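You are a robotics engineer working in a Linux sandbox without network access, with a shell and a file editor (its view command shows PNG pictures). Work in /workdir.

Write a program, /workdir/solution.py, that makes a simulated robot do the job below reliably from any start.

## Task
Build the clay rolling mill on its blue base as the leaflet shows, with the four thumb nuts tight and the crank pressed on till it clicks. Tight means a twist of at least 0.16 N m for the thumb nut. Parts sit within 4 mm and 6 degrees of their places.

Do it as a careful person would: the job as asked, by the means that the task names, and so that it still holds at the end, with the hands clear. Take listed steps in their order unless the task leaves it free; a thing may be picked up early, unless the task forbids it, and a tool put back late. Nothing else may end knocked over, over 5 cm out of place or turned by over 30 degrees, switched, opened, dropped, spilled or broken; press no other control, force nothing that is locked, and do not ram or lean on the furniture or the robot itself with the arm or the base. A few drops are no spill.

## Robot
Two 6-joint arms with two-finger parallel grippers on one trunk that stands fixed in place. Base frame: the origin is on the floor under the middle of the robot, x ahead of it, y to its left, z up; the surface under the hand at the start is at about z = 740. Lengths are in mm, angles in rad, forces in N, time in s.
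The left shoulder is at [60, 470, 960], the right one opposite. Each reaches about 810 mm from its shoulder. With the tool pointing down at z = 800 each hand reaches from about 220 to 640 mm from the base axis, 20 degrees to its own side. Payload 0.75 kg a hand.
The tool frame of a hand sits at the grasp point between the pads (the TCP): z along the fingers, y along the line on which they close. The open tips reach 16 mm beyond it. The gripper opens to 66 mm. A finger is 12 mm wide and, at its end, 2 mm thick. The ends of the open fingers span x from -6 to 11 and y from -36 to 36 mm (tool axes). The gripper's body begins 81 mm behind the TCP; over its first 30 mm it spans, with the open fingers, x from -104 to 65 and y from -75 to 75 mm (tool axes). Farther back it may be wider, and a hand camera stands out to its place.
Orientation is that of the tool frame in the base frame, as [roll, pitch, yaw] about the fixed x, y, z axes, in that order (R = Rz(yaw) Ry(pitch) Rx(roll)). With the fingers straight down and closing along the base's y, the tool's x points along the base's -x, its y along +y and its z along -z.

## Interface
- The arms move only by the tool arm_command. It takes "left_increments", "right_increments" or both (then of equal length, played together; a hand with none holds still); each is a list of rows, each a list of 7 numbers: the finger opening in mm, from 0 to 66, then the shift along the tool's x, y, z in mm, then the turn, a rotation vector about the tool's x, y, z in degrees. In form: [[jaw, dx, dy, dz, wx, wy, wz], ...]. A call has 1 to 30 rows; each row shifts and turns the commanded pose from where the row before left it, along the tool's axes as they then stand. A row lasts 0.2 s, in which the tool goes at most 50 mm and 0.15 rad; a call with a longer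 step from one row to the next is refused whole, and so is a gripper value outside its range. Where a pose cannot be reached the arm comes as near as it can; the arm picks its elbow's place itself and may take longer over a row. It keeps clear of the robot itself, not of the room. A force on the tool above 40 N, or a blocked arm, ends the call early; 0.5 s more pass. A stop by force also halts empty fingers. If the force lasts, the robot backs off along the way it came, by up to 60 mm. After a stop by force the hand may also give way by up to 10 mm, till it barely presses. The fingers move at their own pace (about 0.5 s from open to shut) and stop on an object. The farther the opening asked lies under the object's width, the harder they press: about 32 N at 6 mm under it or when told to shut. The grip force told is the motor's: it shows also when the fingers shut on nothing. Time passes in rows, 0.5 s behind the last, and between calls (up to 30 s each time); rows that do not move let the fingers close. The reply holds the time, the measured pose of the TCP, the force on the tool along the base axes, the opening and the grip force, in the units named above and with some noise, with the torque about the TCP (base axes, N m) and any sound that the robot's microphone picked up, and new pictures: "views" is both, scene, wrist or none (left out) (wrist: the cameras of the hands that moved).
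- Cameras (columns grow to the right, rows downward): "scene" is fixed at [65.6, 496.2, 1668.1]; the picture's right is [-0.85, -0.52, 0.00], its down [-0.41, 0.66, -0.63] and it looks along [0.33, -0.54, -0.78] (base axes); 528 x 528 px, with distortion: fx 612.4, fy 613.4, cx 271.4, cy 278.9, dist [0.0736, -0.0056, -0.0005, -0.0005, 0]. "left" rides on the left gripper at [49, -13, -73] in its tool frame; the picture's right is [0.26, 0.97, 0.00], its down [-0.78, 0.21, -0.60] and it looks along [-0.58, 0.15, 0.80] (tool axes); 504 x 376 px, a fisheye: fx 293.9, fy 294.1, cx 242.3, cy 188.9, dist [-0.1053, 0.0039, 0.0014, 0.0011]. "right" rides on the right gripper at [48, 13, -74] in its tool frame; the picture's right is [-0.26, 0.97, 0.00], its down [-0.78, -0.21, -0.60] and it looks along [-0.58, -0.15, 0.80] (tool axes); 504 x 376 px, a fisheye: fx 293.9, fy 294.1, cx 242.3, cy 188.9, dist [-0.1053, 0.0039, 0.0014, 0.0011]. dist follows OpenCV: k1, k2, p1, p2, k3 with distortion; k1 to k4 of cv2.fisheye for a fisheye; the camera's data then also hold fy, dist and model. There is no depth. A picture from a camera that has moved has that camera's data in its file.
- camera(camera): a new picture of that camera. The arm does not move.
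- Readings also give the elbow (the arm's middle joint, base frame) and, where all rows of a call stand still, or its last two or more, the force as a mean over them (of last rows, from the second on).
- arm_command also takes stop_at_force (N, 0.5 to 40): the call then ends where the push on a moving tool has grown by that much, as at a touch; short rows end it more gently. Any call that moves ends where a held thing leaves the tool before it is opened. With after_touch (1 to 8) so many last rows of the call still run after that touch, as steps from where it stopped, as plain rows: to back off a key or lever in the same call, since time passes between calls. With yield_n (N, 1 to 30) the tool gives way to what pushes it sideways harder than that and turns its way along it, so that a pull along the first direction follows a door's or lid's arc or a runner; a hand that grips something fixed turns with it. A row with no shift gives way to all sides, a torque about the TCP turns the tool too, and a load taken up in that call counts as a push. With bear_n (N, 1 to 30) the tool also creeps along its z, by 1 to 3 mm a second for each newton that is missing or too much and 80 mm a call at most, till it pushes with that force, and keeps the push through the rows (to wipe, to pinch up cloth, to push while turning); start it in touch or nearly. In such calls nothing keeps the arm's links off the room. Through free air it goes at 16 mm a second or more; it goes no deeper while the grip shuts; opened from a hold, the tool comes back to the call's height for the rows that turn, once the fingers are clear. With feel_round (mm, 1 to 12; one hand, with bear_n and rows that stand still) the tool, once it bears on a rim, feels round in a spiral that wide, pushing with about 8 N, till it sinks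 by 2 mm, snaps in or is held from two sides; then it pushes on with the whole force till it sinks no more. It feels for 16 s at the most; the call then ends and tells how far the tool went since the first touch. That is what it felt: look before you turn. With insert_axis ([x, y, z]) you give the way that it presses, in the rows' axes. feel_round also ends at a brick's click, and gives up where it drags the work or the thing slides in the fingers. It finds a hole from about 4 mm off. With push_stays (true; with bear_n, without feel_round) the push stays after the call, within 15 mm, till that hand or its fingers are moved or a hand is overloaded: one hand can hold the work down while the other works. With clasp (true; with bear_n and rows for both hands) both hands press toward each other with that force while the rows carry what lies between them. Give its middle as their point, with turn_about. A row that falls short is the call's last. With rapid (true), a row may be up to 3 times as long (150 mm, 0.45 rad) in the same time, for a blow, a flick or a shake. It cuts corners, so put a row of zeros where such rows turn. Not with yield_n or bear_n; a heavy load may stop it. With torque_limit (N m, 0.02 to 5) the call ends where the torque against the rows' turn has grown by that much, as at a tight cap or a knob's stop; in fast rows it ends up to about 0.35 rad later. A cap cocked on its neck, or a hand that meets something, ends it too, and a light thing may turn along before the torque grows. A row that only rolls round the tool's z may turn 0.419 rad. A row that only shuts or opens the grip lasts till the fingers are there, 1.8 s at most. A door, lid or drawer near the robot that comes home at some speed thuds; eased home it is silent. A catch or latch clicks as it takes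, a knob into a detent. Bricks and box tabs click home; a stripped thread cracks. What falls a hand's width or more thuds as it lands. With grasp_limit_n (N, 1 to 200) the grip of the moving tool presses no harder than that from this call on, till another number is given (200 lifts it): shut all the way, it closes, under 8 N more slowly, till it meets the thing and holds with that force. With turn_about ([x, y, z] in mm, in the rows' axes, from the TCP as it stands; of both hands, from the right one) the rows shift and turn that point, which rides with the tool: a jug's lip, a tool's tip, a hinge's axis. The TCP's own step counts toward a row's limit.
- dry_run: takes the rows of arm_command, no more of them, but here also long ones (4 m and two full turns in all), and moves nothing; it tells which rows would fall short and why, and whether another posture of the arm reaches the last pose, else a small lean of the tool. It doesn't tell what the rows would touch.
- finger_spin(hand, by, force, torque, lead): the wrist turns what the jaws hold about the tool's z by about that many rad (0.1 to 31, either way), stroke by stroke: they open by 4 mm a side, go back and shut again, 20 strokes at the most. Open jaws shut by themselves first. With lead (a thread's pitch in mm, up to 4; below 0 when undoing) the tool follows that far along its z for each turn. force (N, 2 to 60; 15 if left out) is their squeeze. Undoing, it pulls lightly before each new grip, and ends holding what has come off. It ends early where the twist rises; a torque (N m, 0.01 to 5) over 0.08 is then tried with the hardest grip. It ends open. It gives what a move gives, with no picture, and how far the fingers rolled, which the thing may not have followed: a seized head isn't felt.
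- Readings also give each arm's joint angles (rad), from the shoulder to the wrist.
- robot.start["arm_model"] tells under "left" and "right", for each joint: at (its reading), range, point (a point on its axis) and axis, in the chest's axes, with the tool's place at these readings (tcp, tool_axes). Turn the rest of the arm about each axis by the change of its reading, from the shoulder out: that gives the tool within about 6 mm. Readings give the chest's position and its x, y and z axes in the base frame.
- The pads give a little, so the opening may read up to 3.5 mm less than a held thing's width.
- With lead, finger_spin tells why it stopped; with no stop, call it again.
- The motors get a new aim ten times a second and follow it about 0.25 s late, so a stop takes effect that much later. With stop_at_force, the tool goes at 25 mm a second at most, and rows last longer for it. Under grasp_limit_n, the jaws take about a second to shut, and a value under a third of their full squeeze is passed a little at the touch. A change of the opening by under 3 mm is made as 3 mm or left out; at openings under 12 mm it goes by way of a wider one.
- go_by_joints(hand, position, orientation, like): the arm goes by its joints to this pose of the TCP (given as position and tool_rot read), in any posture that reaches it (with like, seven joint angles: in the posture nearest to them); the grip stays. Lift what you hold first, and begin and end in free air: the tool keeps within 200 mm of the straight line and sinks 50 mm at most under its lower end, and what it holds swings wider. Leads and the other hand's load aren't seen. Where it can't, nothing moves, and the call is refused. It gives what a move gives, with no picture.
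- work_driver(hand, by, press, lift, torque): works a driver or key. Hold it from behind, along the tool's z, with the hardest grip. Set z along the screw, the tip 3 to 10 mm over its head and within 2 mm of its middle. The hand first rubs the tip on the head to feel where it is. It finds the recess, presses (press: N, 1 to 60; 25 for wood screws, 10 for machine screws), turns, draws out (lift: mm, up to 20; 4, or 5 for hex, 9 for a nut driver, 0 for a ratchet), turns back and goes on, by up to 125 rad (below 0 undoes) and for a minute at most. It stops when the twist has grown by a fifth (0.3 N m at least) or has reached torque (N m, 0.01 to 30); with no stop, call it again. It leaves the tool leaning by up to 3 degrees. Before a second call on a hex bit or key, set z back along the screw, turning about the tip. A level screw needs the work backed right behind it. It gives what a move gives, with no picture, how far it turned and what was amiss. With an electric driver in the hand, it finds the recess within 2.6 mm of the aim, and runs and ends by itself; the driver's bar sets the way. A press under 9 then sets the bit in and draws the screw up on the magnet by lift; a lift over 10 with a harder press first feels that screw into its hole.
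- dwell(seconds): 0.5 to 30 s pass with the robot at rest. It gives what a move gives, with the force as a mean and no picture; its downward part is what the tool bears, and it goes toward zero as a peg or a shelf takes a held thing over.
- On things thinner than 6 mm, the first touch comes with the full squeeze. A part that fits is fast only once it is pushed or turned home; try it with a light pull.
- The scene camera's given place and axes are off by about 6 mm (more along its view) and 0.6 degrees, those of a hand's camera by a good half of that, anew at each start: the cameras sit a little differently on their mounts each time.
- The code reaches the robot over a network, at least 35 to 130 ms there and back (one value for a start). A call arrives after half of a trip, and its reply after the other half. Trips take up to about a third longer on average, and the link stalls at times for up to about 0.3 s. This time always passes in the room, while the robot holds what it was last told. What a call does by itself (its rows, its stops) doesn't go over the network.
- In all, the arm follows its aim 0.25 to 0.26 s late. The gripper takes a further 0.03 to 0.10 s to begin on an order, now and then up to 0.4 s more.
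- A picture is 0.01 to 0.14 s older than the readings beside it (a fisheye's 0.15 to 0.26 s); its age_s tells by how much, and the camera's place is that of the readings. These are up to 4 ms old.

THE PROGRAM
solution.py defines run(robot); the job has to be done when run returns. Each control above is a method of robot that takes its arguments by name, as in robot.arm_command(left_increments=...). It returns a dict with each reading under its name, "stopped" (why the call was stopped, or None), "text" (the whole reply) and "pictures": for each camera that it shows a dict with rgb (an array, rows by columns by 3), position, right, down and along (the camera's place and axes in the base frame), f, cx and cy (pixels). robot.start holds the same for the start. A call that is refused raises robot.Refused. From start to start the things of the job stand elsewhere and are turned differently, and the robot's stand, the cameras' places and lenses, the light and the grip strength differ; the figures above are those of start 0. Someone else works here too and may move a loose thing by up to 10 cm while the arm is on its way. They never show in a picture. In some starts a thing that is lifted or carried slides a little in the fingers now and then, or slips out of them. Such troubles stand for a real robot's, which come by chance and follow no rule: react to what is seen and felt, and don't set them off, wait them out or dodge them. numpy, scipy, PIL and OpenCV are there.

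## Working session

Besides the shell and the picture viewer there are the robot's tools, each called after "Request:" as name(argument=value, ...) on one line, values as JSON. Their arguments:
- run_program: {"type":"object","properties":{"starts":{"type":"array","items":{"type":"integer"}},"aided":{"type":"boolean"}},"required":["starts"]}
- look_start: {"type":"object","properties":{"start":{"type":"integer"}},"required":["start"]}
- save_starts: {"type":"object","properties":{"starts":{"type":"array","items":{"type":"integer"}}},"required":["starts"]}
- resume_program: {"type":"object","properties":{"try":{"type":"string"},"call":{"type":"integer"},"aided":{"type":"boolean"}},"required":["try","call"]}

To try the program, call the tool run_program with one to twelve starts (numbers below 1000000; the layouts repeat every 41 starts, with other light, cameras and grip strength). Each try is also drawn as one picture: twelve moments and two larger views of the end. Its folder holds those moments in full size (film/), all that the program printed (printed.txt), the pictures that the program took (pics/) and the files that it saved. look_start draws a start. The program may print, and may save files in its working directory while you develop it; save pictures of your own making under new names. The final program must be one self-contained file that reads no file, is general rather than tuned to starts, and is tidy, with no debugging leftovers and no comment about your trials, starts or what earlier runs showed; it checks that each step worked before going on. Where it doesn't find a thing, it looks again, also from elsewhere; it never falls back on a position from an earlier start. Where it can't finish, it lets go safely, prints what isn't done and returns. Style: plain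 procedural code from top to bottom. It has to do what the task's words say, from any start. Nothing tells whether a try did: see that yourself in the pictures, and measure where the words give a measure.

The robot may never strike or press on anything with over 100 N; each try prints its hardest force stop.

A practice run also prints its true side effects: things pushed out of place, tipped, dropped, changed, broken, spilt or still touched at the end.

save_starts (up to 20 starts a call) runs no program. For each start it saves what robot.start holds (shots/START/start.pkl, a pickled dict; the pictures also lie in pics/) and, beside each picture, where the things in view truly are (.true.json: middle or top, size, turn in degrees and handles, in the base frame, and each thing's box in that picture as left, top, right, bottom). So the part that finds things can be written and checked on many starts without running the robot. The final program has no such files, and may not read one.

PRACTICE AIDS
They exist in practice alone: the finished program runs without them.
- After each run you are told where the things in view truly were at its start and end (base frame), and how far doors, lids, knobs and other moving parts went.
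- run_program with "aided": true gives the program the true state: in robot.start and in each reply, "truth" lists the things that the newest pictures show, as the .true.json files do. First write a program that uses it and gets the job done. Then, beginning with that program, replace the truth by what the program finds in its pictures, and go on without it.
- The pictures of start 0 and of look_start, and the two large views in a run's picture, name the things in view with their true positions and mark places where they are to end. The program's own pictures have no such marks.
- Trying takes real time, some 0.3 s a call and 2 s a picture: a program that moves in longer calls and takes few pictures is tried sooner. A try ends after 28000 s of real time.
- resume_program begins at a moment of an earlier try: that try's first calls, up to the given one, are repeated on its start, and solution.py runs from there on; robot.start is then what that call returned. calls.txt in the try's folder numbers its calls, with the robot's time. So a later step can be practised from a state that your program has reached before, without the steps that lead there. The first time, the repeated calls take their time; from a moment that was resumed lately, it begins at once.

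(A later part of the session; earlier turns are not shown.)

```bash
cd /workdir && cat dev/src/e_see.py
```

```text
# ---------------------------------------------------------------- pictures

def project(lens, P):
    r = np.hypot(P[:, 0], P[:, 1]) + 1e-9
    angle = np.minimum(np.arctan2(r, P[:, 2]), 1.35)
    bent = angle * np.polyval([*lens["dist"][::-1], 1], angle ** 2) / r
    return np.c_[lens["cx"] + lens["f"] * bent * P[:, 0], lens["cy"] + lens["fy"] * bent * P[:, 1]]


def ray(lens, uv):
    v = (uv - np.array([lens["cx"], lens["cy"]])) / [lens["f"], lens["fy"]]
    angles = np.linspace(0, 1.35, 200)
    angle = np.interp(norm(v), angles * np.polyval([*lens["dist"][::-1], 1], angles ** 2), angles)
    return np.r_[np.sin(angle) * unit(v), np.cos(angle)]


def pixels(image, uv):
    """Values at these pixels; zero outside the picture."""
    u, v = np.round(uv).astype(int).T
    inside = (u >= 0) & (v >= 0) & (u < image.shape[1]) & (v < image.shape[0])
    return np.where(inside, image[v * inside, u * inside], np.zeros(1, image.dtype))


def fill(image, uv):
    cv2.fillConvexPoly(image, cv2.convexHull(np.round(uv * 4).astype(np.int32)), 1, shift=2)


def grow(mask, by):
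    return cv2.dilate(mask.astype(np.uint8), np.ones((2 * by + 1, 2 * by + 1), np.uint8)) > 0


def open_view(picture):
    smooth = cv2.GaussianBlur(picture["rgb"].astype(np.float32), (0, 0), 0.7)
    red, green, blue = np.moveaxis(16 * np.sqrt(smooth + 8), 2, 0)
    v, u = np.mgrid[:smooth.shape[0], :smooth.shape[1]]
    free = (u > 2) & (v > 2) & (u < u.max() - 2) & (v < v.max() - 2)
    free &= np.hypot(u - picture["cx"], v - picture["cy"]) < 262
    tones = np.dstack([(red + green + blue) / 3, 1.3 * (red - green), 1.1 * (blue - (red + green) / 2)])
    return Record(lens=picture, smooth=smooth, tones=tones, free=free)


def hide_fingers(view, arm):
    mask = np.zeros(view.free.shape, np.uint8)
    for side, piece in product(PAIR, FINGER):
        corners = apply(inverse(arm.mount), (piece + Y * arm.gap / 2) * [1, side, 1])
        for k in range(len(corners)):
            for other in corners[:k]:
                fill(mask, project(view.lens, np.vstack([np.linspace(corners[k], other, 4), corners.mean(0)])))
    view.free &= ~grow(mask, 2)


def sort_colours(view, arm):
    """Masks of the kit's colours, judged against the grey of the table."""
    image = cv2.GaussianBlur(view.smooth, (0, 0), 0.7) + 4
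    sample = image[view.free][::5]
    tint = np.log(sample / sample[:, 1:2]) - np.log(arm.grey / arm.grey[1])
    table = sample[(np.abs(tint).max(1) < (0.06 if arm.knows_grey else 0.2)) & (sample[:, 1] > 55)]
    if len(table) > 600:
        arm.grey, arm.knows_grey = np.median(table, 0), True
    red, light, blue = np.moveaxis(np.log(image / arm.grey), 2, 0)
    red, blue = red - light, blue - light
    view.tints = np.dstack([red, blue, light])
    hue, strength = np.arctan2(blue, red) / DEG, np.hypot(red, blue)

    def tinted(low, high, least):
        return (hue > low) & (hue < high) & (strength > least)

    view.colours = {
        "blue": tinted(108, 160, 0.1), "green": tinted(-160, -115, 0.15), "red": tinted(-22, 12, 0.35),
        "orange": tinted(-46, -24, 0.3) | tinted(-65, -24, 0.66), "yellow": tinted(-110, -67, 0.25),
        "wood": tinted(-67, -47, 0.22) & (strength < 0.66), "black": (strength < 0.16) & (light < -0.45),
        "white": (strength < 0.15) & (light > 0.2), "grey": (strength < 0.08) & (light > -0.6) & (light < 0.25)}
    view.shades = {**view.colours, "white": (strength < 0.22) & (light > -0.35), "black": (strength < 0.2) & (light < -0.2)}


def hidden(solids, eye, P):
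    """Which of the points lie behind or in one of the solids."""
    d = P - eye
    d[np.abs(d) < 1e-9] = 1e-9
    result = np.zeros(len(P), bool)
    for s in solids:
        if s.form == "box":
            t0, t1 = (s.a + 0.15 - eye) / d, (s.b - 0.15 - eye) / d
            enter, leave = np.minimum(t0, t1).max(1), np.maximum(t0, t1).min(1)
        else:
            n = unit(s.b - s.a)
            along, speed = (eye - s.a) @ n, d @ n + 1e-9
            off, drift = eye - s.a - along * n, d - speed[:, None] * n
            a, b = (drift ** 2).sum(1) + 1e-9, drift @ off
            root = np.sqrt(np.maximum(b * b - a * (off @ off - (s.r - 0.15) ** 2), 0))
            t0, t1 = (0.15 - along) / speed, (norm(s.b - s.a) - 0.15 - along) / speed
            enter = np.maximum((-b - root) / a, np.minimum(t0, t1))
            leave = np.minimum((-b + root) / a, np.maximum(t0, t1))
        result |= (enter < leave) & (enter < 1) & (leave > 0)
    return result


def in_sight(view, kind, C, P, others):
    """Which points of a thing at C, in the camera's frame, the picture can show."""
    Q = apply(C, P)
    seen = (Q[:, 2] > 10) & pixels(view.free, project(view.lens, Q))
    seen[seen] = ~hidden(kind.solids, inverse(C)[:3, 3], P[seen])
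    for other, back in others:
        seen[seen] = ~hidden(other.solids, back[:3, 3], apply(back, Q[seen]))
    return seen


def outline(kind, eye):
    edges = [kind.edges]
    for s in kind.solids:
        if s.form == "rod":
            n = unit(s.b - s.a)
            out = eye - s.a - n * (n @ (eye - s.a))
            sine = s.r / norm(out)
            for side in PAIR if sine < 0.95 else ():
                flank = s.r * (unit(out) * sine + side * np.cross(n, unit(out)) * np.sqrt(1 - sine ** 2))
                edges.append(line(s.a + flank, s.b + flank))
    return np.vstack(edges)


def silhouette(view, kind, C, colour=None):
    mask = np.zeros(view.free.shape, np.uint8)
    for solid, rim in zip(kind.solids, kind.rims):
        Q = apply(C, rim)
        if colour in (None, solid.colour) and (Q[:, 2] > 5).any():
            fill(mask, project(view.lens, Q[Q[:, 2] > 5]))
    return mask > 0


def edge_points(view, C, edges):
    """Pixels of edge points, the normals there, and how a step of the thing shifts them along these."""
    P = edges[:, :3]
    uv = project(view.lens, apply(C, P))
    slopes = np.stack([(project(view.lens, apply(C, P + 0.01 * axis)) - uv) / 0.01 for axis in (X, Y, Z)], 2)
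    along = np.einsum("nij,nj->ni", slopes, edges[:, 3:])
    normal = along[:, ::-1] * [1, -1] / (np.linalg.norm(along, axis=1)[:, None] + 1e-9)
    J = np.einsum("ni,nij->nj", normal, slopes)
    return uv, normal, np.c_[J, np.cross(P, J)]


def find_edges(view, uv, normal, span):
    """How far along its normal each point's edge lies, and how clear it is."""
    gap = 0.5 if span < 8 else 1.0
    steps = np.arange(-span - 2 * gap, span + 2.01 * gap, gap)
    profile = 0
    for aside in (-1.5, 0, 1.5):
        at = (uv + aside * normal[:, ::-1] * [1, -1])[:, None] + steps[:, None] * normal[:, None]
        profile = profile + cv2.remap(view.tones, at.astype(np.float32), None, cv2.INTER_LINEAR,
                                      borderMode=cv2.BORDER_REPLICATE) / 3
    slope = np.linalg.norm(profile[:, 2:] - profile[:, :-2], axis=2) / (2 * gap)
    before, here, after, steps = slope[:, :-2], slope[:, 1:-1], slope[:, 2:], steps[2:-2]
    score = np.sqrt(here) * (here >= before) * (here >= after) * np.exp(-0.5 * (steps / (0.8 * span)) ** 2)
    best = np.arange(len(uv)), score.argmax(1)
    a, b, c = before[best], here[best], after[best]
    offset = steps[best[1]] + gap * np.clip(0.5 * (a - c) / np.minimum(a - 2 * b + c, -1e-6), -0.5, 0.5)
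    return offset, np.clip((b - 1.2) / 4, 0, 1) * (score[best] > 0)


def find_mount(arm, pictures):
    """The hand camera's true place on the gripper, from the edges of the open fingers in the mean of its pictures."""
    picture = {**pictures[-1], "rgb": np.mean([p["rgb"] for p in pictures], 0)}
    given = frame(np.array([picture["right"], picture["down"], picture["along"]]).T, picture["position"])
    given = from_step(to_step(inverse(arm.read) @ given))
    finger = np.vstack([line((-4.18, 0.9, 8), (-23.84, 6.36, -46), 2.5), line((7.9, 0.08, 16.9), (2.6, 0.08, 16.9), 0.9),
                        line((10, 5.06, 10), (16.02, 18.03, -20), 1.7)]) + np.r_[Y * arm.gap / 2, 0, 0, 0]
    edges = np.vstack([finger, finger * [1, -1, 1, 1, -1, 1]])
    view, firmness, best = open_view(picture), np.diag(np.r_[[3.0] * 3, [0.004] * 3] ** -2), (-1, None)
    for guess in product(range(-6, 7, 4), range(-6, 7, 4), range(-15, 16, 5)):
        step = np.r_[given[:3, :3] @ guess, 0, 0, 0]
        for span in (16, 14, 10, 8, 6, 4, 3, 2, 2):
            uv, normal, J = edge_points(view, inverse(given) @ from_step(step), edges)
            offset, weight = find_edges(view, uv, normal, span)
            weight *= pixels(view.free, uv) / (1 + (4 * offset / span) ** 2)
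            step += np.linalg.solve(J.T @ (weight[:, None] * J) + firmness, J.T @ (weight * offset) - firmness @ step)
        if weight.sum() > best[0]:
            best = weight.sum(), step
    return inverse(from_step(best[1])) @ given


# ---------------------------------------------------------------- where things are
#
# One Kalman filter holds the errors of both arms and the poses of all things. A thing's pose is
# kept relative to what carries it: the table, an arm or the base.

ARM_STATE = len(ARM_SPREAD)
GRID = np.array(list(product(np.arange(150, 800, 10), np.arange(-600, 610, 10), [TABLE])))


def slot(job, item):
    if item.kind is None:
        first = ARM_STATE * (item is job.arms[1])
        return slice(first, first + ARM_STATE)
    first = 2 * ARM_STATE + 6 * [t is item for t in job.things].index(True)
    return slice(first, first + 6)


def place_of(item):
    if item is None:
        return np.eye(4)
    return true_pose(item) if item.kind is None else place_of(item.carrier) @ item.pose


def spot(item):
    return place_of(item)[:3, 3]


def loosen(job, thing, mm, degrees, afresh=False, axes=None):
    """Widens what is known of a thing's pose, by these spreads along and about the room's axes or the given ones."""
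    own, T = slot(job, thing), place_of(thing)
    if afresh:
        job.doubt[own], job.doubt[:, own] = 0, 0
    axes = adjoint(inverse(T) @ (shift(T[:3, 3]) if axes is None else axes))
    axes = axes * np.r_[np.ones(3) * mm, np.ones(3) * degrees * DEG]
    job.doubt[own, own] += axes @ axes.T


def put_on_table(job, thing, T, mm, degrees):
    thing.carrier, thing.pose = None, T
    give = 1.5 if thing.kind in (IDLER, DRIVER, CRANK) else 0.15
    loosen(job, thing, (mm, mm, give), (give, give, degrees), afresh=True)


def add_thing(job, kind, T, mm, degrees):
    thing = Record(kind=kind, seen=0, missed=0, seen_at=-1, long_end=0.0, moves=0, lay=T, number=job.count)
    job.count += 1
    job.things.append(thing)
    job.doubt = np.pad(job.doubt, (0, 6))
    put_on_table(job, thing, T, mm, degrees)
    return thing


def forget(job, thing):
    if thing.seen:
        job.last_place[thing.kind.name] = spot(thing)
    own = slot(job, thing)
    job.doubt = np.delete(np.delete(job.doubt, own, 0), own, 1)
    job.things = [t for t in job.things if t is not thing]


def adjoint(T):
    R = T[:3, :3]
    return np.block([[R, np.cross(T[:3, 3], R.T).T], [np.zeros((3, 3)), R]])


def sensitivity(job, item):
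    """How the filter's state moves an arm's tool or a thing, in its own axes."""
    A = np.zeros((6, len(job.doubt)))
    if item.kind is None:
        if item.slopes is None:
            back = inverse(true_pose(item))
            item.slopes = np.array([to_step(back @ true_pose(item, None, item.errors + 1e-5 * e)) / 1e-5
                                    for e in np.eye(ARM_STATE)]).T
        A[:, slot(job, item)] = item.slopes
        return A
    A[:, slot(job, item)] = np.eye(6)
    return A if item.carrier is None else A + adjoint(inverse(item.pose)) @ sensitivity(job, item.carrier)


def expect(job, arm, thing):
    """A thing's pose in the camera, its sensitivity and its covariance."""
    T = inverse(true_pose(arm)) @ place_of(thing)
    A = sensitivity(job, thing) - adjoint(inverse(T)) @ sensitivity(job, arm)
    floor = np.diag(np.r_[[0.25] * 3, [0.25 / thing.kind.radius] * 3] ** 2)
    return inverse(arm.mount) @ T, A, A @ job.doubt @ A.T + floor


def best_shift(view, shape, colour, span):
    """The shift in the picture that lays a shape best over a colour's mask, and how well it lies there."""
    x, y, w, h = cv2.boundingRect(shape.astype(np.uint8))
    if w == 0:
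        return np.zeros(2), -1.0
    pad = span + 4
    window = np.pad(colour, pad)[y:y + h + 2 * pad, x:x + w + 2 * pad] - 0.4
    window *= np.pad(view.free, pad)[y:y + h + 2 * pad, x:x + w + 2 * pad]
    shape = np.pad(shape[y:y + h, x:x + w], 4)
    stencil = (1.5 * shape - 0.5 * grow(shape, 4)) / shape.sum()
    score = cv2.matchTemplate(window.astype(np.float32), stencil.astype(np.float32), cv2.TM_CCORR)
    _, best, _, at = cv2.minMaxLoc(score - 0.03 * ((np.indices(score.shape) / span - 1) ** 2).sum(0))
    return np.array(at, float) - span, best


def colour_share(view, kind, C, others, shape, masks):
    """The share of a thing's visible faces that has its colour."""
    thin = max(1, len(kind.skin) // 500)
    P, paint = kind.skin[::thin], kind.paint[::thin]
    uv = project(view.lens, apply(C, P))
    seen = in_sight(view, kind, C, P, others) & (paint != "") & pixels(~grow(~shape, 1), uv)
    hits = sum(pixels(masks[c], uv[seen & (paint == c)]).sum() for c in set(paint[seen]))
    return hits / max(1, seen.sum())


def fit(job, view, arm, thing):
    """Fits a thing's edges to the picture, starting from where it is expected."""
    kind = thing.kind
    C0, A, S = expect(job, arm, thing)
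    middle, camera, others = apply(C0, kind.middle), inverse(true_pose(arm) @ arm.mount), []
    for other in job.things:
        C = camera @ place_of(other)
        centre = apply(C, other.kind.middle)
        wide = sum(np.arcsin(min(1, k.radius / norm(c))) for k, c in ((kind, middle), (other.kind, centre)))
        if other is not thing and unit(centre) @ unit(middle) > np.cos(wide):
            others.append((other.kind, inverse(C)))
    step, C, edges = np.zeros(6), C0, None
    for lap in range(20):
        if lap % 3 == 0:
            edges = outline(kind, inverse(C)[:3, 3])
            edges = edges[in_sight(view, kind, C, edges[:, :3], others)]
            if len(edges) < 14:
                return None
        uv, normal, J = edge_points(view, C, edges)
        if lap == 0:
            unsure = np.percentile(np.sqrt(np.einsum("ni,ij,nj->n", J, S, J)), 85)
            span = np.clip(2 * unsure + 1.5, 2, 14)
        if lap == 0 and unsure > 3 and thing.carrier is None:
            shape = silhouette(view, kind, C, kind.colour)
            offset = normal @ best_shift(view, shape, view.colours[kind.colour], int(min(3 * unsure, 45)))[0]
            weight = np.full(len(uv), 0.05)
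        else:
            offset, clear = find_edges(view, uv, normal, span)
            weight = clear / (1 + (3 * offset / span) ** 2) / (0.3 * span) ** 2
        H = J.T @ (weight[:, None] * J)
        evidence = J.T @ (weight * offset) + H @ step
        pull = np.linalg.solve(np.eye(6) + H @ S, evidence)
        moved, step = np.abs(J @ (S @ pull - step)).max(), S @ pull
        C = C0 @ from_step(step)
        if lap > 0 and span == 2 and moved < 0.15:
            break
        if lap > 0 and (moved < 0.08 * span or lap % 4 == 0):
            span = max(0.68 * span, 2)
    shape = silhouette(view, kind, C)
    rim = ~(pixels(shape, uv + 2.5 * normal) & pixels(shape, uv - 2.5 * normal))
    rim = rim if rim.sum() > 8 else np.ones(len(uv), bool)
    whole = ~hidden(kind.solids, inverse(C)[:3, 3], kind.edges[:, :3])
    return Record(C=C, H=H, slope=evidence - H @ step, others=others, surprise=np.sqrt(step @ pull), shape=shape,
                  range=norm(middle), share=colour_share(view, kind, C, others, shape, view.shades if thing.seen else view.colours),
                  support=np.mean(((np.abs(offset) < 1.3) & (clear > 0.3))[rim]),
                  shown=in_sight(view, kind, C, kind.edges[whole, :3], others).mean())


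def absorb(job, arm, thing, result, change):
    """Adds what one fit says to the change that the filter's state still has to make."""
    C, A, S = expect(job, arm, thing)
    gain = job.doubt @ A.T @ np.linalg.inv(np.eye(6) + result.H @ S)
    job.doubt = job.doubt - gain @ result.H @ A @ job.doubt
    job.doubt = (job.doubt + job.doubt.T) / 2
    return change + gain @ (result.slope + result.H @ (to_step(inverse(C) @ result.C) - A @ change))


def commit(job, change):
    for arm in job.arms:
        arm.errors, arm.slopes = arm.errors + change[slot(job, arm)], None
    for thing in job.things:
        thing.pose = thing.pose @ from_step(change[slot(job, thing)])


def fade(job, arm):
    """The passing part of an arm's error is lost as the arm moves on."""
    mm, degrees = apart(arm.faded_at, arm.read)
    keep, last = 0.85 * np.exp(-(mm + 3 * degrees) / 80), slot(job, arm).stop
    own = slice(last - 6, last)
    arm.errors[-6:] *= keep
    job.doubt[own] *= keep
    job.doubt[:, own] *= keep
    job.doubt[own, own] += (1 - keep ** 2) * np.diag(ARM_SPREAD[-6:] ** 2)
    arm.faded_at, arm.slopes = arm.read, None
    return own, keep


def convincing(result, strict=False):
    if result is None:
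        return False
    if strict:
        return result.share > 0.6 and result.support > 0.72 and result.shown > 0.5 and result.surprise < 5
    plain = result.share > 0.7 and result.support > 0.85
    return result.share > 0.4 and result.support > 0.55 and result.shown > 0.12 and result.surprise < (8 if plain else 5.5)


def accept(job, view, arm, thing, result):
    commit(job, absorb(job, arm, thing, result, np.zeros(len(job.doubt))))
    view.fits.append((thing, result))
    thing.seen, thing.missed, thing.seen_at = thing.seen + 1, 0, job.looks
    view.known |= grow(result.shape, 2)
    if thing.kind is DRIVER and thing.carrier is None:
        check_long_end(view, thing, result)
        if thing.long_end < 0:
            thing.long_end *= -1
            put_on_table(job, thing, thing.pose @ spin(Z * np.pi), 1, 1)


def fit_loosely(job, view, arm, thing, mm, degrees):
    """Tries whether a thing has been shifted a little; if it is not found so, nothing changes."""
    before = job.doubt.copy()
    loosen(job, thing, (mm, mm, 0), (0, 0, degrees))
    result = fit(job, view, arm, thing)
    if convincing(result, strict=True):
        return result
    job.doubt = before
    return None


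def track(job, view, arm, thing):
    result = fit(job, view, arm, thing)
    in_view = result is not None and result.shown > 0.55 and result.range < 480
    if in_view and not convincing(result) and thing.carrier is None:
        result = fit_loosely(job, view, arm, thing, 6, 8) or result
    if convincing(result):
        accept(job, view, arm, thing, result)
    elif in_view and thing.carrier is None:
        thing.missed += 2 if result.share < 0.25 else 1
        if thing is not job.base and thing.missed >= min(thing.seen, 2 if result.range < 260 else 3):
            forget(job, thing)
    elif result is not None and result.share > 0.4:
        view.known |= grow(result.shape, 2)


def refit(job, view, arm, thing, guesses, mm, degrees, axes=None):
    """Unless the picture plainly bears out a thing's pose, tries these others, with that spread, and keeps the best."""
    def merit(result):
        return result.support + 0.3 * min(result.share, 0.9) + min(result.shown, 0.3) if convincing(result) else 0

    best = max([merit(result) + 0.08 for other, result in view.fits if other is thing] + [1.2]), thing.pose, None
    if best[0] > 1.5:
        return
    before = job.doubt.copy()
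    loosen(job, thing, mm, degrees, axes=axes)
    for guess in guesses:
        thing.pose = guess
        result = fit(job, view, arm, thing)
        if merit(result) > best[0]:
            best = merit(result), guess, result
    _, thing.pose, result = best
    if result is None:
        job.doubt = before
    else:
        accept(job, view, arm, thing, result)


def on_plane(view, camera, uv, height):
    direction = camera[:3, :3] @ ray(view.lens, uv)
    return camera[:3, 3] + direction * (height - camera[2, 3]) / min(direction[2], -0.05)


def in_work_area(job, p):
    return 170 < p[0] < (job.leaflet[0] if abs(p[1] - job.leaflet[1]) < 220 else 740) and abs(p[1]) < 640


def discover(job, view, arm, kind):
    """Looks for things of a kind in those patches of its colour that nothing known explains."""
    camera = true_pose(arm) @ arm.mount
    colour = view.colours[kind.colour] & view.free & ~view.known
    depth = cv2.distanceTransform(cv2.morphologyEx(colour.astype(np.uint8), cv2.MORPH_CLOSE, np.ones((3, 3))),
                                  cv2.DIST_L2, 3)
    core = kind.rims[0].mean(0)
    for _ in range(25):
        _, thick, _, seed = cv2.minMaxLoc(depth)
        if thick < 2.5:
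            return
        cv2.circle(depth, seed, int(2 * thick + 8), 0, -1)
        p = on_plane(view, camera, seed, TABLE + kind.lies + core[2])
        scale = view.lens["f"] / norm(p - camera[:3, 3])
        if not in_work_area(job, p) or scale < 0.6 or not 0.1 * kind.radius < thick / scale < kind.radius + 5:
            continue
        best = (0.33, None)
        for yaw in np.arange(0, kind.period, 12 * DEG):
            T = frame(turn(Z * yaw), p) @ shift(-core)
            shape = silhouette(view, kind, inverse(camera) @ T, kind.colour)
            offset, score = best_shift(view, shape, colour, int(0.6 * kind.radius * scale) + 3)
            if kind is CRANK:
                hub = silhouette(view, kind, inverse(camera) @ T, "black")
                score += best_shift(view, hub, view.colours["black"], 3)[1] - 0.3
            if score > best[0]:
                best = score, shift(on_plane(view, camera, seed + offset, p[2]) - p) @ T
        if best[1] is None:
            continue
        clashing = [t for t in job.things if t.kind is not REST and distance(
            kind.solids, apply(inverse(best[1]) @ place_of(t), t.kind.skin)).min() < -4]
        if any(t.seen_at == job.looks or t.carrier is not None for t in clashing if t.kind.radius > 0.5 * kind.radius):
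            continue
        thing = add_thing(job, kind, best[1], 4, 7)
        result = fit(job, view, arm, thing)
        if not convincing(result, strict=True) or not stands_out(view, kind, result.shape):
            forget(job, thing)
            continue
        loosen(job, thing, (25, 25, 0), (0, 0, 6))
        accept(job, view, arm, thing, result)
        depth[view.known] = 0
        for other in clashing:
            if other.carrier is None:
                forget(job, other)


def stands_out(view, kind, shape):
    """Whether a shape lies on the bare table and its colour ends with it."""
    around = grow(shape, 8) & ~grow(shape, 3) & view.free & ~view.known
    return (view.colours["grey"][around].sum() > 0.4 * around.sum()
            and view.colours[kind.colour][around].sum() < 0.25 * around.sum())


def check_long_end(view, thing, result):
    """Gathers, picture by picture, at which end the drive roller's long journal lies."""
    votes = []
    for end in PAIR:
        tip = Record(edges=np.zeros((0, 6)), solids=[rod(Y * end * 83, Y * end * 96, 4.5)])
        edges = outline(tip, inverse(result.C)[:3, 3])
        if len(edges) == 0 or not in_sight(view, DRIVER, result.C, edges[:, :3] * [1.2, 1, 1.2], result.others).all():
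            return
        votes.append(find_edges(view, *edge_points(view, result.C, edges)[:2], 2)[1].mean())
    thing.long_end += votes[0] - votes[1]


def study(job, arm, picture):
    """Brings all that is known up to date with one picture of a hand's camera."""
    fade(job, arm)
    job.looks += 1
    view = open_view(picture)
    view.known, view.fits = np.zeros_like(view.free), []
    hide_fingers(view, arm)
    sort_colours(view, arm)
    for thing in sorted(job.things, key=lambda t: (t.carrier is not None, t.missed, -t.kind.radius)):
        if thing.kind is not REST:
            track(job, view, arm, thing)
    for kind in KINDS:
        if not (kind is BASE and of_kind(job, BASE)) and (kind is BASE or arm.knows_base):
            discover(job, view, arm, kind)
        arm.knows_base |= any(t.seen_at == job.looks for t in of_kind(job, BASE))
    return view


def of_kind(job, kind):
    return sorted((t for t in job.things if t.kind is kind), key=lambda t: (t.missed - t.seen))


def upright(thing):
    return frame(turn(Z * heading(thing.pose)), [*thing.pose[:2, 3], TABLE + thing.kind.lies])


def study_all(job, replies):
    """Works through the first pictures twice, and after each pass solves for arms and things at once."""
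    for trust in (1.0, 0.25):
        job.things, job.doubt, views = [], np.diag(np.tile(trust * ARM_SPREAD, 2) ** 2), []
        for arm, reply in replies:
            take_readings(arm, reply)
            views.append(study(job, arm, reply["pictures"][arm.name]))
        for _ in range(4):
            job.doubt = np.pad(np.diag(np.tile(ARM_SPREAD, 2) ** 2), (0, 6 * len(job.things)))
            change = np.zeros(len(job.doubt))
            for arm in job.arms:
                arm.errors[-6:] = 0
                change[slot(job, arm)] = -arm.errors
            for thing in job.things:
                put_on_table(job, thing, upright(thing), 60, 20)
            for (arm, reply), view in zip(replies, views):
                take_readings(arm, reply)
                passing, keep = fade(job, arm)
                change[passing] *= keep
                for thing, result in view.fits:
                    if known(job, thing) and apart(expect(job, arm, thing)[0], result.C)[1] < 20:
                        change = absorb(job, arm, thing, result, change)
            commit(job, change)
    for (arm, reply), view in zip(replies, views):
        take_readings(arm, reply)
        map_table(job, arm, view)


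def map_table(job, arm, view):
    """Counts for each place on the table how often it was in sight, and how often it was bare."""
    P = apply(inverse(true_pose(arm) @ arm.mount), GRID)
    uv = project(view.lens, P)
    watched = (P[:, 2] > 10) & (np.linalg.norm(P, axis=1) < 480) & pixels(view.free & ~view.known, uv)
    job.watched += watched
    job.bare += watched & pixels(view.colours["grey"], uv)


def known(job, thing):
    return any(t is thing for t in job.things)
```

```bash
cd /workdir && cat dev/src/f_plan.py dev/src/g_order.py
```

```text
# ---------------------------------------------------------------- planning grips and paths

EASY_REACH, FULL_REACH = 530.0, 588.0
HAND = [box((-28, 28), (-77, 77), (-125, -81)), box((-32, 32), (-32, 32), (-235, -125)),
        box((-106, -28), (-25, 25), (-140, -87)), box((28, 66), (-26, 26), (-100, -70))]
HAND_CORNERS = np.vstack([list(product(*zip(s.a, s.b))) for s in HAND])


def make_holds(points, width, leans, closes_along_x=False):
    """Ways to hold a thing, as tool frames in its own frame, with the lean about the closing line."""
    base = pointing((0, 0, 0), 90.0 * closes_along_x)
    return [Record(tool=shift(p) @ base @ spin(-Y * lean * DEG), width=width, lean=lean,
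                   cost=cost + abs(lean) / 20 + (lean / 35) ** 2) for p, cost in points for lean in leans]


def equip_kinds():
    """Gives each kind its holds, the turns that leave it alike, and the tilts that closing fingers may give it."""
    leans, half_turn = (0, 10, -10, 20, -20, 30, -30, 40, -40, 50), [np.eye(4), spin(Z * np.pi)]
    for kind in KINDS:
        kind.alike, kind.tilts = half_turn, []
    for kind in (BEARING, SPACER, CAP):
        top = kind.solids[0].b[2]
        kind.holds = make_holds([((x, 0, top + up), abs(x) / 8 + abs(up + 4) / 12)
                                 for x, up in ((0, -4), (0, 1), (-15, -2), (15, -2), (-30, -2))], 20, leans)
        kind.tilts = [(spin(X * s * a * DEG, Z * (top - 9)), a / 5) for s in PAIR for a in (12, 24)]
    for kind in (IDLER, DRIVER):
        kind.holds = make_holds([((0, 0, 8), 0), ((0, 0, 12), 1), ((0, -14, 11), 1.5), ((0, 14, 11), 1.5)], 32, leans, True)
        kind.holds += [Record(**{**vars(h), "tool": spin(Z * np.pi) @ h.tool}) for h in kind.holds]
        kind.alike = [spin(Y * a * DEG) for a in (0, 12, -12, 24, -24)]
    IDLER.alike = IDLER.alike + [spin(Z * np.pi) @ S for S in IDLER.alike]
    BOARD.holds = make_holds([((0, y, 65.5), abs(y) / 20) for y in (0, -25, 25)], 52, leans, True)
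    BOARD.holds += make_holds([((0, s * 48.2, 70), 2.5) for s in PAIR], 52, leans, True)
    BOARD.holds += make_holds([((0, s * 48.2, 74), 3) for s in PAIR], 7.7, leans)
    NUT.holds = make_holds([((0, 0, 20.5), 0)], 25, (0,))
    for lean in (10, 20, 30, 38, 46, 53):
        NUT.holds += make_holds([(apply(pointing(Z * 12, 0, lean), (-3.5, 0, -9 - lean / 20)), 0)], 25, (lean,))
    NUT.alike = [spin(Z * a * DEG) for a in range(0, 360, 15)]
    CRANK.holds = []
    for lean, side in product((-30, -20, -10, 0, 10), PAIR):
        tip = pointing((21 + 0.12 * lean, -20, 2), 90 - 90 * side, side * lean)
        CRANK.holds += [Record(tool=tip @ shift((-3.8, 0, -17)), width=7.5, lean=lean, cost=2 - 2 * side + (lean + 30) / 7)]
    CRANK.alike = [np.eye(4)]


equip_kinds()


def strain(arm, T, grace=0.0):
    """How awkward a pose is for an arm; infinite where it cannot get there."""
    far = reach(arm, T)
    if far > FULL_REACH + 3 * grace:
        return np.inf
    q = joints_of(arm, T)
    room = min((q - JOINT_LOW).min(), (JOINT_HIGH - q).min())
    return np.inf if room < 0 else (max(0, far - EASY_REACH) / 28) ** 2 + max(0, 1 - room / 0.3) * 2 + abs(q[5]) / 4


def cloud_of(things):
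    return np.vstack([np.zeros((0, 3))] + [apply(place_of(t), t.kind.cloud) for t in things])


def obstacles(job, *leave_out):
    return cloud_of([t for t in job.things if not any(t is o for o in leave_out) and not in_hand(t)])


def in_hand(thing):
    return thing.carrier is not None and thing.carrier.kind is None


def hand_distance(Q, gap):
    """Distance of points, given in the tool frame, from the hand."""
    x, y, back = Q[:, 0] - 3, np.abs(Q[:, 1]) - gap / 2, 17 - Q[:, 2]
    width = np.maximum(-x - np.minimum(5 + 0.36 * back, 31), x - np.minimum(6.5 + 0.27 * back, 24))
    out = np.c_[0.95 * width, np.maximum(-y, 0.92 * (y - np.minimum(2.2 + 0.43 * back, 26))), np.abs(back - 49) - 49]
    finger = np.linalg.norm(np.maximum(out, 0), axis=1) + np.minimum(out.max(1), 0)
    return np.minimum(finger, distance(HAND, Q))


def clearance(job, T, gap, cloud, load=None):
    """How far the hand at T, and the thing that it holds, keep from the table, the leaflet and the points."""
    tips = [(x, s * (gap / 2 + 2), 17) for x in (-2, 9) for s in PAIR]
    corners = apply(T, np.vstack([tips, HAND_CORNERS]))
    low, high = corners.min(0) - 30, corners.max(0) + 30
    room = min(corners[:4, 2].min() - TABLE + 2, corners[4:, 2].min() - TABLE - 8)
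    facing = corners[np.abs(corners[:, 1] - job.leaflet[1]) < 230]
    if len(facing):
        room = min(room, (job.leaflet[0] + 0.3 * (facing[:, 2] - TABLE) - facing[:, 0]).min())
    near = cloud[((cloud > low) & (cloud < high)).all(1)]
    if len(near):
        room = min(room, hand_distance(apply(inverse(T), near), gap).min())
    if load is not None:
        carried = T @ load.pose
        near = cloud[np.linalg.norm(cloud - apply(carried, load.kind.middle), axis=1) < load.kind.radius + 30]
        room = min(room, apply(carried, load.kind.cloud)[:, 2].min() - TABLE,
                   distance(load.kind.solids, apply(inverse(carried), near)).min(initial=30))
    return room


def crowding(room):
    return np.inf if room < 1.0 else 2 * max(0, 1 - room / 5) ** 2


def backed(T, by):
    return T @ shift(-Z * by)


def way_to_take(job, arm, kind, T, hold, cloud):
    """The best tool pose for taking a thing at T with this hold."""
    options = []
    for S, (tilt, extra) in product(kind.alike, [(np.eye(4), 0)] + kind.tilts):
        tool = T @ tilt @ S @ hold.tool
        options.append((strain(arm, tool) + extra + norm(S[:2, 2]), tool, tilt, S))
    best = Record(cost=np.inf)
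    for cost, tool, tilt, S in sorted(options, key=lambda o: o[0]):
        if cost >= best.cost:
            break
        for spare in (17,) if norm(tilt[:2, 2]) > 0 else (14, 9):
            jaw = min(66, hold.width + spare)
            room = min(clearance(job, backed(tool, by), jaw, cloud) for by in (0, 20, 45))
            if cost + crowding(room) + (spare == 9) < best.cost:
                best = Record(cost=cost + crowding(room) + (spare == 9), arm=arm, hold=hold, jaw=jaw,
                              tool=inverse(T) @ tool, held=inverse(S @ hold.tool))
            if room > 4:
                break
    return best


def way_to_put(job, arm, goals, tool, width, cloud, drops=(0,), rise=25, grace=0.0):
    """The best of the goal poses for a thing that is held with the tool at `tool` in its frame."""
    best = Record(cost=np.inf)
    for cost, k in sorted((strain(arm, shift(Z * rise) @ T @ tool, grace) + extra, k) for k, (T, extra) in enumerate(goals)):
        T = goals[k][0]
        for drop in drops:
            if cost + drop / 8 < best.cost:
                room = grace + min(clearance(job, shift(Z * (drop + up)) @ T @ tool, width + 4, cloud) for up in (0, rise / 2))
                if cost + drop / 8 + crowding(room) < best.cost:
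                    best = Record(cost=cost + drop / 8 + crowding(room), goal=T, drop=drop)
    return best


def alike_goals(kind, T):
    return [(T @ S, norm(S[:2, 2])) for S in kind.alike]


def way_to_fit(job, arm, seat, site, tool, width, cloud, grace=0.0):
    """The best way of bringing a held thing to its seat on a mill at `site`."""
    kind, T = seat.kind, site @ seat.pose
    lean = np.arccos(min(1, -tool[2, 2])) / DEG
    if kind is NUT and lean > 5 or kind is BOARD and width < 20:
        return Record(cost=np.inf)
    if kind is CRANK:
        # With its arm raised and the fingers leaning toward the gap between the nuts, there is most room for them.
        raised = (11.5 if tool[0, 0] < 0 else 15) * DEG - np.arctan2(tool[0, 2], -tool[2, 2])
        goals = [(shift(-8 * T[:3, 1]) @ T @ spin(-Y * raised), 0)]
        way = way_to_put(job, arm, goals, tool, width, cloud, grace=grace + 4, rise=0)
        return Record(cost=way.cost, goal=T @ spin(-Y * raised), drop=0)
    drops = (0, 4, 8, 12) if kind in (BEARING, SPACER, CAP) else (0,)
    rise = 20 if kind is NUT else 0.6 * (TABLE + STUD_TOP - T[2, 3])
    return way_to_put(job, arm, alike_goals(kind, T), tool, width, cloud, drops, rise, grace)


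def fitting_holds(job, seat, site, cloud):
    """The holds with which an arm could bring a part to this seat, best first."""
    ways = [(hold.cost + way_to_fit(job, arm, seat, site, hold.tool, hold.width, cloud).cost, arm, hold)
            for arm in job.arms for hold in seat.kind.holds if abs(hold.lean) <= (20 if seat.entry > 20 else 30)]
    if min(w[0] for w in ways) == np.inf:
        raise Trouble(f"no hand reaches the place of the {seat.kind.name}")
    return sorted((w for w in ways if w[0] < np.inf), key=lambda w: w[0])


def direct_way(job, kind, T, fitting, cloud):
    """The best way of taking a thing at T that also suits its seat."""
    best = Record(cost=np.inf)
    cloud = np.vstack([cloud, apply(T, kind.cloud)])
    for cost, arm, hold in fitting:
        if cost < best.cost:
            way = way_to_take(job, arm, kind, T, hold, cloud)
            way.cost += cost
            best = way if way.cost < best.cost else best
    return best


def find_bounds(job):
    """The table's near edge and the foot of the leaflet, from the map of the bare table."""
    x, y = (GRID[:, :2] - spot(job.base)[:2]).T
    rows = np.unique(GRID[:, 0])
    bare = np.array([job.bare[m].sum() / max(1, job.watched[m].sum()) for m in (
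        (GRID[:, 0] == row) & (np.abs(y) < 170) for row in rows)]) > 0.6
    behind = rows[~bare & (rows > spot(job.base)[0] + 130)]
    job.edge = rows[bare].min() - 5
    job.leaflet = behind.min(initial=rows[-1]) - 5, spot(job.base)[1]


def bare_table(job):
    """A map of how far each place is from anything but the bare table."""
    bare = (job.bare >= 1) & (job.bare >= 0.6 * job.watched)
    bare = cv2.morphologyEx(np.pad(bare.reshape(65, -1), 1).astype(np.uint8), cv2.MORPH_CLOSE, np.ones((3, 3)))
    bare[[0, -1]], bare[:, [0, -1]] = 0, 0
    return 10 * cv2.distanceTransform(bare, cv2.DIST_L2, 5)[1:-1, 1:-1].ravel() - 5


def grid_index(P):
    cell = np.clip(np.round((P[:, :2] - GRID[0, :2]) / 10).astype(int), 0, (64, 120))
    return cell[:, 0] * 121 + cell[:, 1]


def free_table(job, cloud):
    """A map of how far each place is from all these points and from the edges of the bare table."""
    free = np.ones(len(GRID), np.uint8)
    free[grid_index(cloud)] = 0
    return np.minimum(10 * cv2.distanceTransform(free.reshape(65, -1), cv2.DIST_L2, 5).ravel() - 5, bare_table(job))


def ways_to_take(job, thing, arms, *leave_out):
    """The best way of taking a thing for each arm and each lean."""
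    cloud = obstacles(job, *leave_out)
    ways = [way_to_take(job, arm, thing.kind, place_of(thing), hold, cloud) for arm in arms for hold in thing.kind.holds]
    best = {}
    for way in sorted((w for w in ways if w.cost < np.inf), key=lambda w: w.cost + w.hold.cost):
        best.setdefault((way.arm.name, way.hold.lean), way)
    return list(best.values())


def way_round(job, thing, takes, onward, keep_clear, later):
    """One of the takes and a free place for the thing, where one of the onward holds can take it among `later`."""
    kind, cloud = thing.kind, obstacles(job, thing)
    free, options = free_table(job, np.vstack([cloud, keep_clear])), []
    places = (free > 22) & (np.round(GRID[:, :2] / 10) % 2 == 0).all(1) & (np.abs(GRID[:, 1]) < 470)
    for p, yaw in product(GRID[places], np.arange(0, kind.period, 30 * DEG)):
        T = frame(turn(Z * yaw), p + Z * (16 if kind in (IDLER, DRIVER) else kind.lies))
        room = free[grid_index(apply(T, kind.cloud[::9]))].min()
        second = min(c + least_strain(arm, kind, T, hold) for c, arm, hold in onward[:4]) if room >= 14 else np.inf
        if second < np.inf:
            extra = 3 * max(0, 1 - room / 35) + norm(p - spot(thing)) / 300
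            options += [(w.cost + w.hold.cost + least_strain(w.arm, kind, T, w.hold) + second + extra, extra, w, T)
                        for w in takes[:8]]
    best = Record(cost=np.inf)
    for bound, extra, way, T in sorted(options, key=lambda o: o[0])[:400]:
        if bound >= best.cost - 0.5:
            break
        put = way_to_put(job, way.arm, alike_goals(kind, T), way.hold.tool, way.hold.width + 6, cloud)
        if put.cost < np.inf:
            cost = way.cost + way.hold.cost + put.cost + extra + direct_way(job, kind, T, onward[:6], later).cost
            best = Record(cost=cost, thing=thing, take=way, goal=T) if cost < best.cost else best
    return best


def least_strain(arm, kind, T, hold):
    if norm(T[:3, 3] - arm.shoulder) > FULL_REACH + 60 + 3 * abs(hold.lean):
        return np.inf
    return min(strain(arm, T @ S @ hold.tool) for S in kind.alike[::1 + (kind is NUT)])


def within_reach(arm, T):
    wrist = T[:3, 3] - arm.links[2] * T[:3, 2] - arm.shoulder
    allowed = np.sqrt(FULL_REACH ** 2 - wrist[2] ** 2)
    return shift(-unit(wrist * [1, 1, 0]) * max(0, norm(wrist[:2]) - allowed)) @ T


def path_to(job, arm, T):
    """A joint path to T that rises as far as needed to pass over everything."""
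    here, cloud = true_pose(arm), obstacles(job)
    load = arm.held
    least = min(12, *(clearance(job, end, arm.jaw, cloud, load) - 0.5 for end in (here, T)))
    path = straight(arm, here, T)
    if apart(here, T)[1] < 25 and apart(here, T)[0] < 120 and all(
            clearance(job, true_pose(arm, q), arm.jaw, cloud, load) > least for q in path):
        return path
    for lift in range(0, 260, 20):
        A, B = (within_reach(arm, shift(Z * (max(here[2, 3], T[2, 3]) + lift - end[2, 3])) @ end) for end in (here, T))
        first, last = joints_for(arm, A), joints_for(arm, B)
        middle = list(np.linspace(first, last, int(np.abs(last - first).max() / 0.05) + 2))
        if all(clearance(job, true_pose(arm, q), arm.jaw, cloud, load) > 15 for q in middle):
            break
    return straight(arm, here, A) + middle + straight(arm, B, T)



# ---------------------------------------------------------------- planning the build

def make_seat(kind, p, entry, out=Z):
    """entry: how far from its seat, in the direction `out`, a part first meets what guides it there."""
    return Record(kind=kind, pose=shift(p), entry=entry, out=out, part=None, fitting=None, tight=False, done=False)


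def make_seats():
    """The parts' places on the base, in the order of the leaflet."""
    def blocks(kind, z):
        return [make_seat(kind, (0, s * STUD_Y, z), STUD_TOP - z) for s in (1, -1)]

    return [*blocks(BEARING, PLATE), make_seat(IDLER, (0, 0, 46), 16),
            *(make_seat(BOARD, (s * POCKET_X, 0, 8), 8) for s in (1, -1)),
            *blocks(SPACER, 46), make_seat(DRIVER, (0, 0, 83), 16), *blocks(CAP, 83),
            *(make_seat(NUT, (t * STUD_X, s * STUD_Y, 113), 13) for s in (1, -1) for t in (1, -1)),
            make_seat(CRANK, (0, -81, 83), 17, -Y)]


def loose(job, kind):
    """The parts of a kind that still lie on the table, from left to right."""
    wanted = sum(seat.kind is kind and seat.part is None for seat in job.seats)
    return sorted([t for t in of_kind(job, kind) if t.carrier is None][:wanted], key=lambda t: -spot(t)[1])


def pairs(job):
    """Each empty seat with the loose part that is meant for it."""
    waiting = {kind.name: loose(job, kind) for kind in KINDS}
    return [(seat, waiting[seat.kind.name].pop(0)) for seat in job.seats if seat.part is None and waiting[seat.kind.name]]


def mill_cloud(job, T, seat):
    """The mill on a base at T, as it stands when a seat's turn comes."""
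    earlier = job.seats[:[s is seat for s in job.seats].index(True)]
    return apply(T, np.vstack([BASE.cloud] + [apply(s.pose, s.kind.cloud) for s in earlier]))


def along(route):
    return [between(A, B, share) for A, B in zip(route, route[1:]) for share in np.linspace(0, 1, 9)]


def swept(route):
    """Points of the table that the base's plate passes over."""
    plate = np.array(list(product(np.linspace(-75, 75, 17), np.linspace(-90, 90, 19), [0])))
    return np.vstack([apply(T, plate) for T in along(route)])


def in_lane(thing, route):
    """Whether the base would come too near to a thing on its route."""
    P = apply(place_of(thing), thing.kind.cloud[::3])
    P[:, 2] = np.maximum(TABLE, P[:, 2] - 20)
    gaps = [distance(BASE.solids[:1], apply(inverse(T), P)).min() for T in along(route)]
    return min(gaps) < min(9, gaps[0] - 1)


def awkwardness(job, T):
    """How far the arms have to stretch to the studs and pockets of a base at T."""
    tools = [pointing(apply(T, (s * STUD_X, t * STUD_Y, STUD_TOP + 30))) for s in PAIR for t in PAIR]
    tools.append(pointing(apply(T, (POCKET_X - 25, 0, 80))))
    return sum((max(0, min(reach(arm, tool) for arm in job.arms) - EASY_REACH) / 28) ** 2 for tool in tools)


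def route_for_base(job):
    """Poses through which the base can slide to where the arms reach all of it easily."""
    here, options = upright(job.base), []
    nearest = min(max(job.edge + 82, 335), here[0, 3])
    for x, y in product(nearest + np.array([0, 10, 20]), range(-50, 51, 10)):
        goal = shift((x, y, TABLE))
        for route in ([here, goal], [here, shift((x, here[1, 3], TABLE)), goal]):
            kinds = [t.kind for t in job.things if t is not job.base and t.carrier is None and in_lane(t, route)]
            effort = sum(100 if kind in (REST, IDLER, DRIVER) else 1 for kind in kinds) + 0.3 * len(route)
            options.append((awkwardness(job, goal) + apart(here, goal)[0] / 80 + effort, route))
    return min(options, key=lambda o: o[0])[1]


def stud_hold(job, arm, route):
    """The best pose of the tool, in the base's frame, for drawing it by the near stud on the arm's side."""
    others, best = obstacles(job, job.base), (np.inf, None)
    for height, yaw, lean in product((55, 70, 85), (30, 45, 60, 75), (15, 22, 29, 36, 43)):
        tool = pointing((-STUD_X, arm.side * STUD_Y, height), -arm.side * yaw, lean)
        cost = max(strain(arm, T @ tool) for T in route) + height / 20
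        if cost < best[0] and (arm.side * apply(tool, HAND_CORNERS)[:, 1]).min() > 12:
            room = min(clearance(job, backed(T @ tool, by), 26, np.vstack([others, apply(T, BASE.cloud)]))
                       for T in (route[0], between(*route[:2], 0.5), *route[1:]) for by in (0, 20, 40))
            if cost + crowding(room - 2) < best[0]:
                best = cost + crowding(room - 2), tool
    return best[1]


def fitters_of(fitting):
    """The arms that can fit a part without much trouble."""
    return list({arm.name: arm for cost, arm, _ in fitting if cost < fitting[0][0] + 4}.values())


def holds_of(arms, kind):
    return sorted(((hold.cost, arm, hold) for arm in arms for hold in kind.holds), key=lambda h: h[0])


def way_to_free(job, thing, keep_clear):
    """A way of moving aside a neighbour that keeps the hands from a thing."""
    for other in sorted(job.things, key=lambda t: norm(spot(t) - spot(thing)))[1:5]:
        if other.carrier is None and other.kind not in (BASE, REST, IDLER, DRIVER):
            for take in ways_to_take(job, thing, job.arms, other)[:1]:
                tool = place_of(thing) @ take.tool
                hand = apply(tool, np.array(list(product((-20, 20, 60), range(-70, 71, 20), range(-150, 20, 10)))))
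                way = way_round(job, other, ways_to_take(job, other, job.arms), holds_of(job.arms, other.kind),
                                np.vstack([keep_clear, hand]), obstacles(job, other))
                if way.cost < np.inf:
                    return way
    return Record(cost=np.inf)


def next_move(job, thing, fitting, mill, keep_clear):
    """Where to set a part down so that it can be fitted to the mill; else a step toward that."""
    takes, fitters = ways_to_take(job, thing, job.arms), fitters_of(fitting)
    if not takes:
        return way_to_free(job, thing, keep_clear)
    way = way_round(job, thing, takes, fitting, keep_clear, np.vstack([obstacles(job, thing, job.base), mill]))
    if way.cost == np.inf and not any(w.arm is arm for w in takes for arm in fitters):
        way = way_round(job, thing, takes, holds_of(fitters, thing.kind), GRID[:0], obstacles(job, thing))
    if way.cost == np.inf and len(keep_clear):
        way = way_round(job, thing, takes, holds_of(job.arms, thing.kind), keep_clear, obstacles(job, thing))
    return way


def next_clearing(job, route):
    """The way of moving the next part that has to go before the base is drawn along its route."""
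    for seat, thing in sorted(pairs(job), key=lambda pair: abs(spot(pair[1])[1] - route[-1][1, 3]) + spot(pair[1])[0]):
        mill = mill_cloud(job, route[-1], seat)
        seat.fitting = seat.fitting or fitting_holds(job, seat, route[-1], mill)
        holds, cloud = holds_of(fitters_of(seat.fitting), thing.kind), np.vstack([obstacles(job, job.base), mill])
        if thing.kind not in (IDLER, DRIVER) and thing.moves < 3 and (
                in_lane(thing, route) or direct_way(job, thing.kind, place_of(thing), holds, cloud).cost == np.inf):
            way = next_move(job, thing, seat.fitting, mill, swept(route))
            if way.cost < np.inf:
                return way
    return None
```

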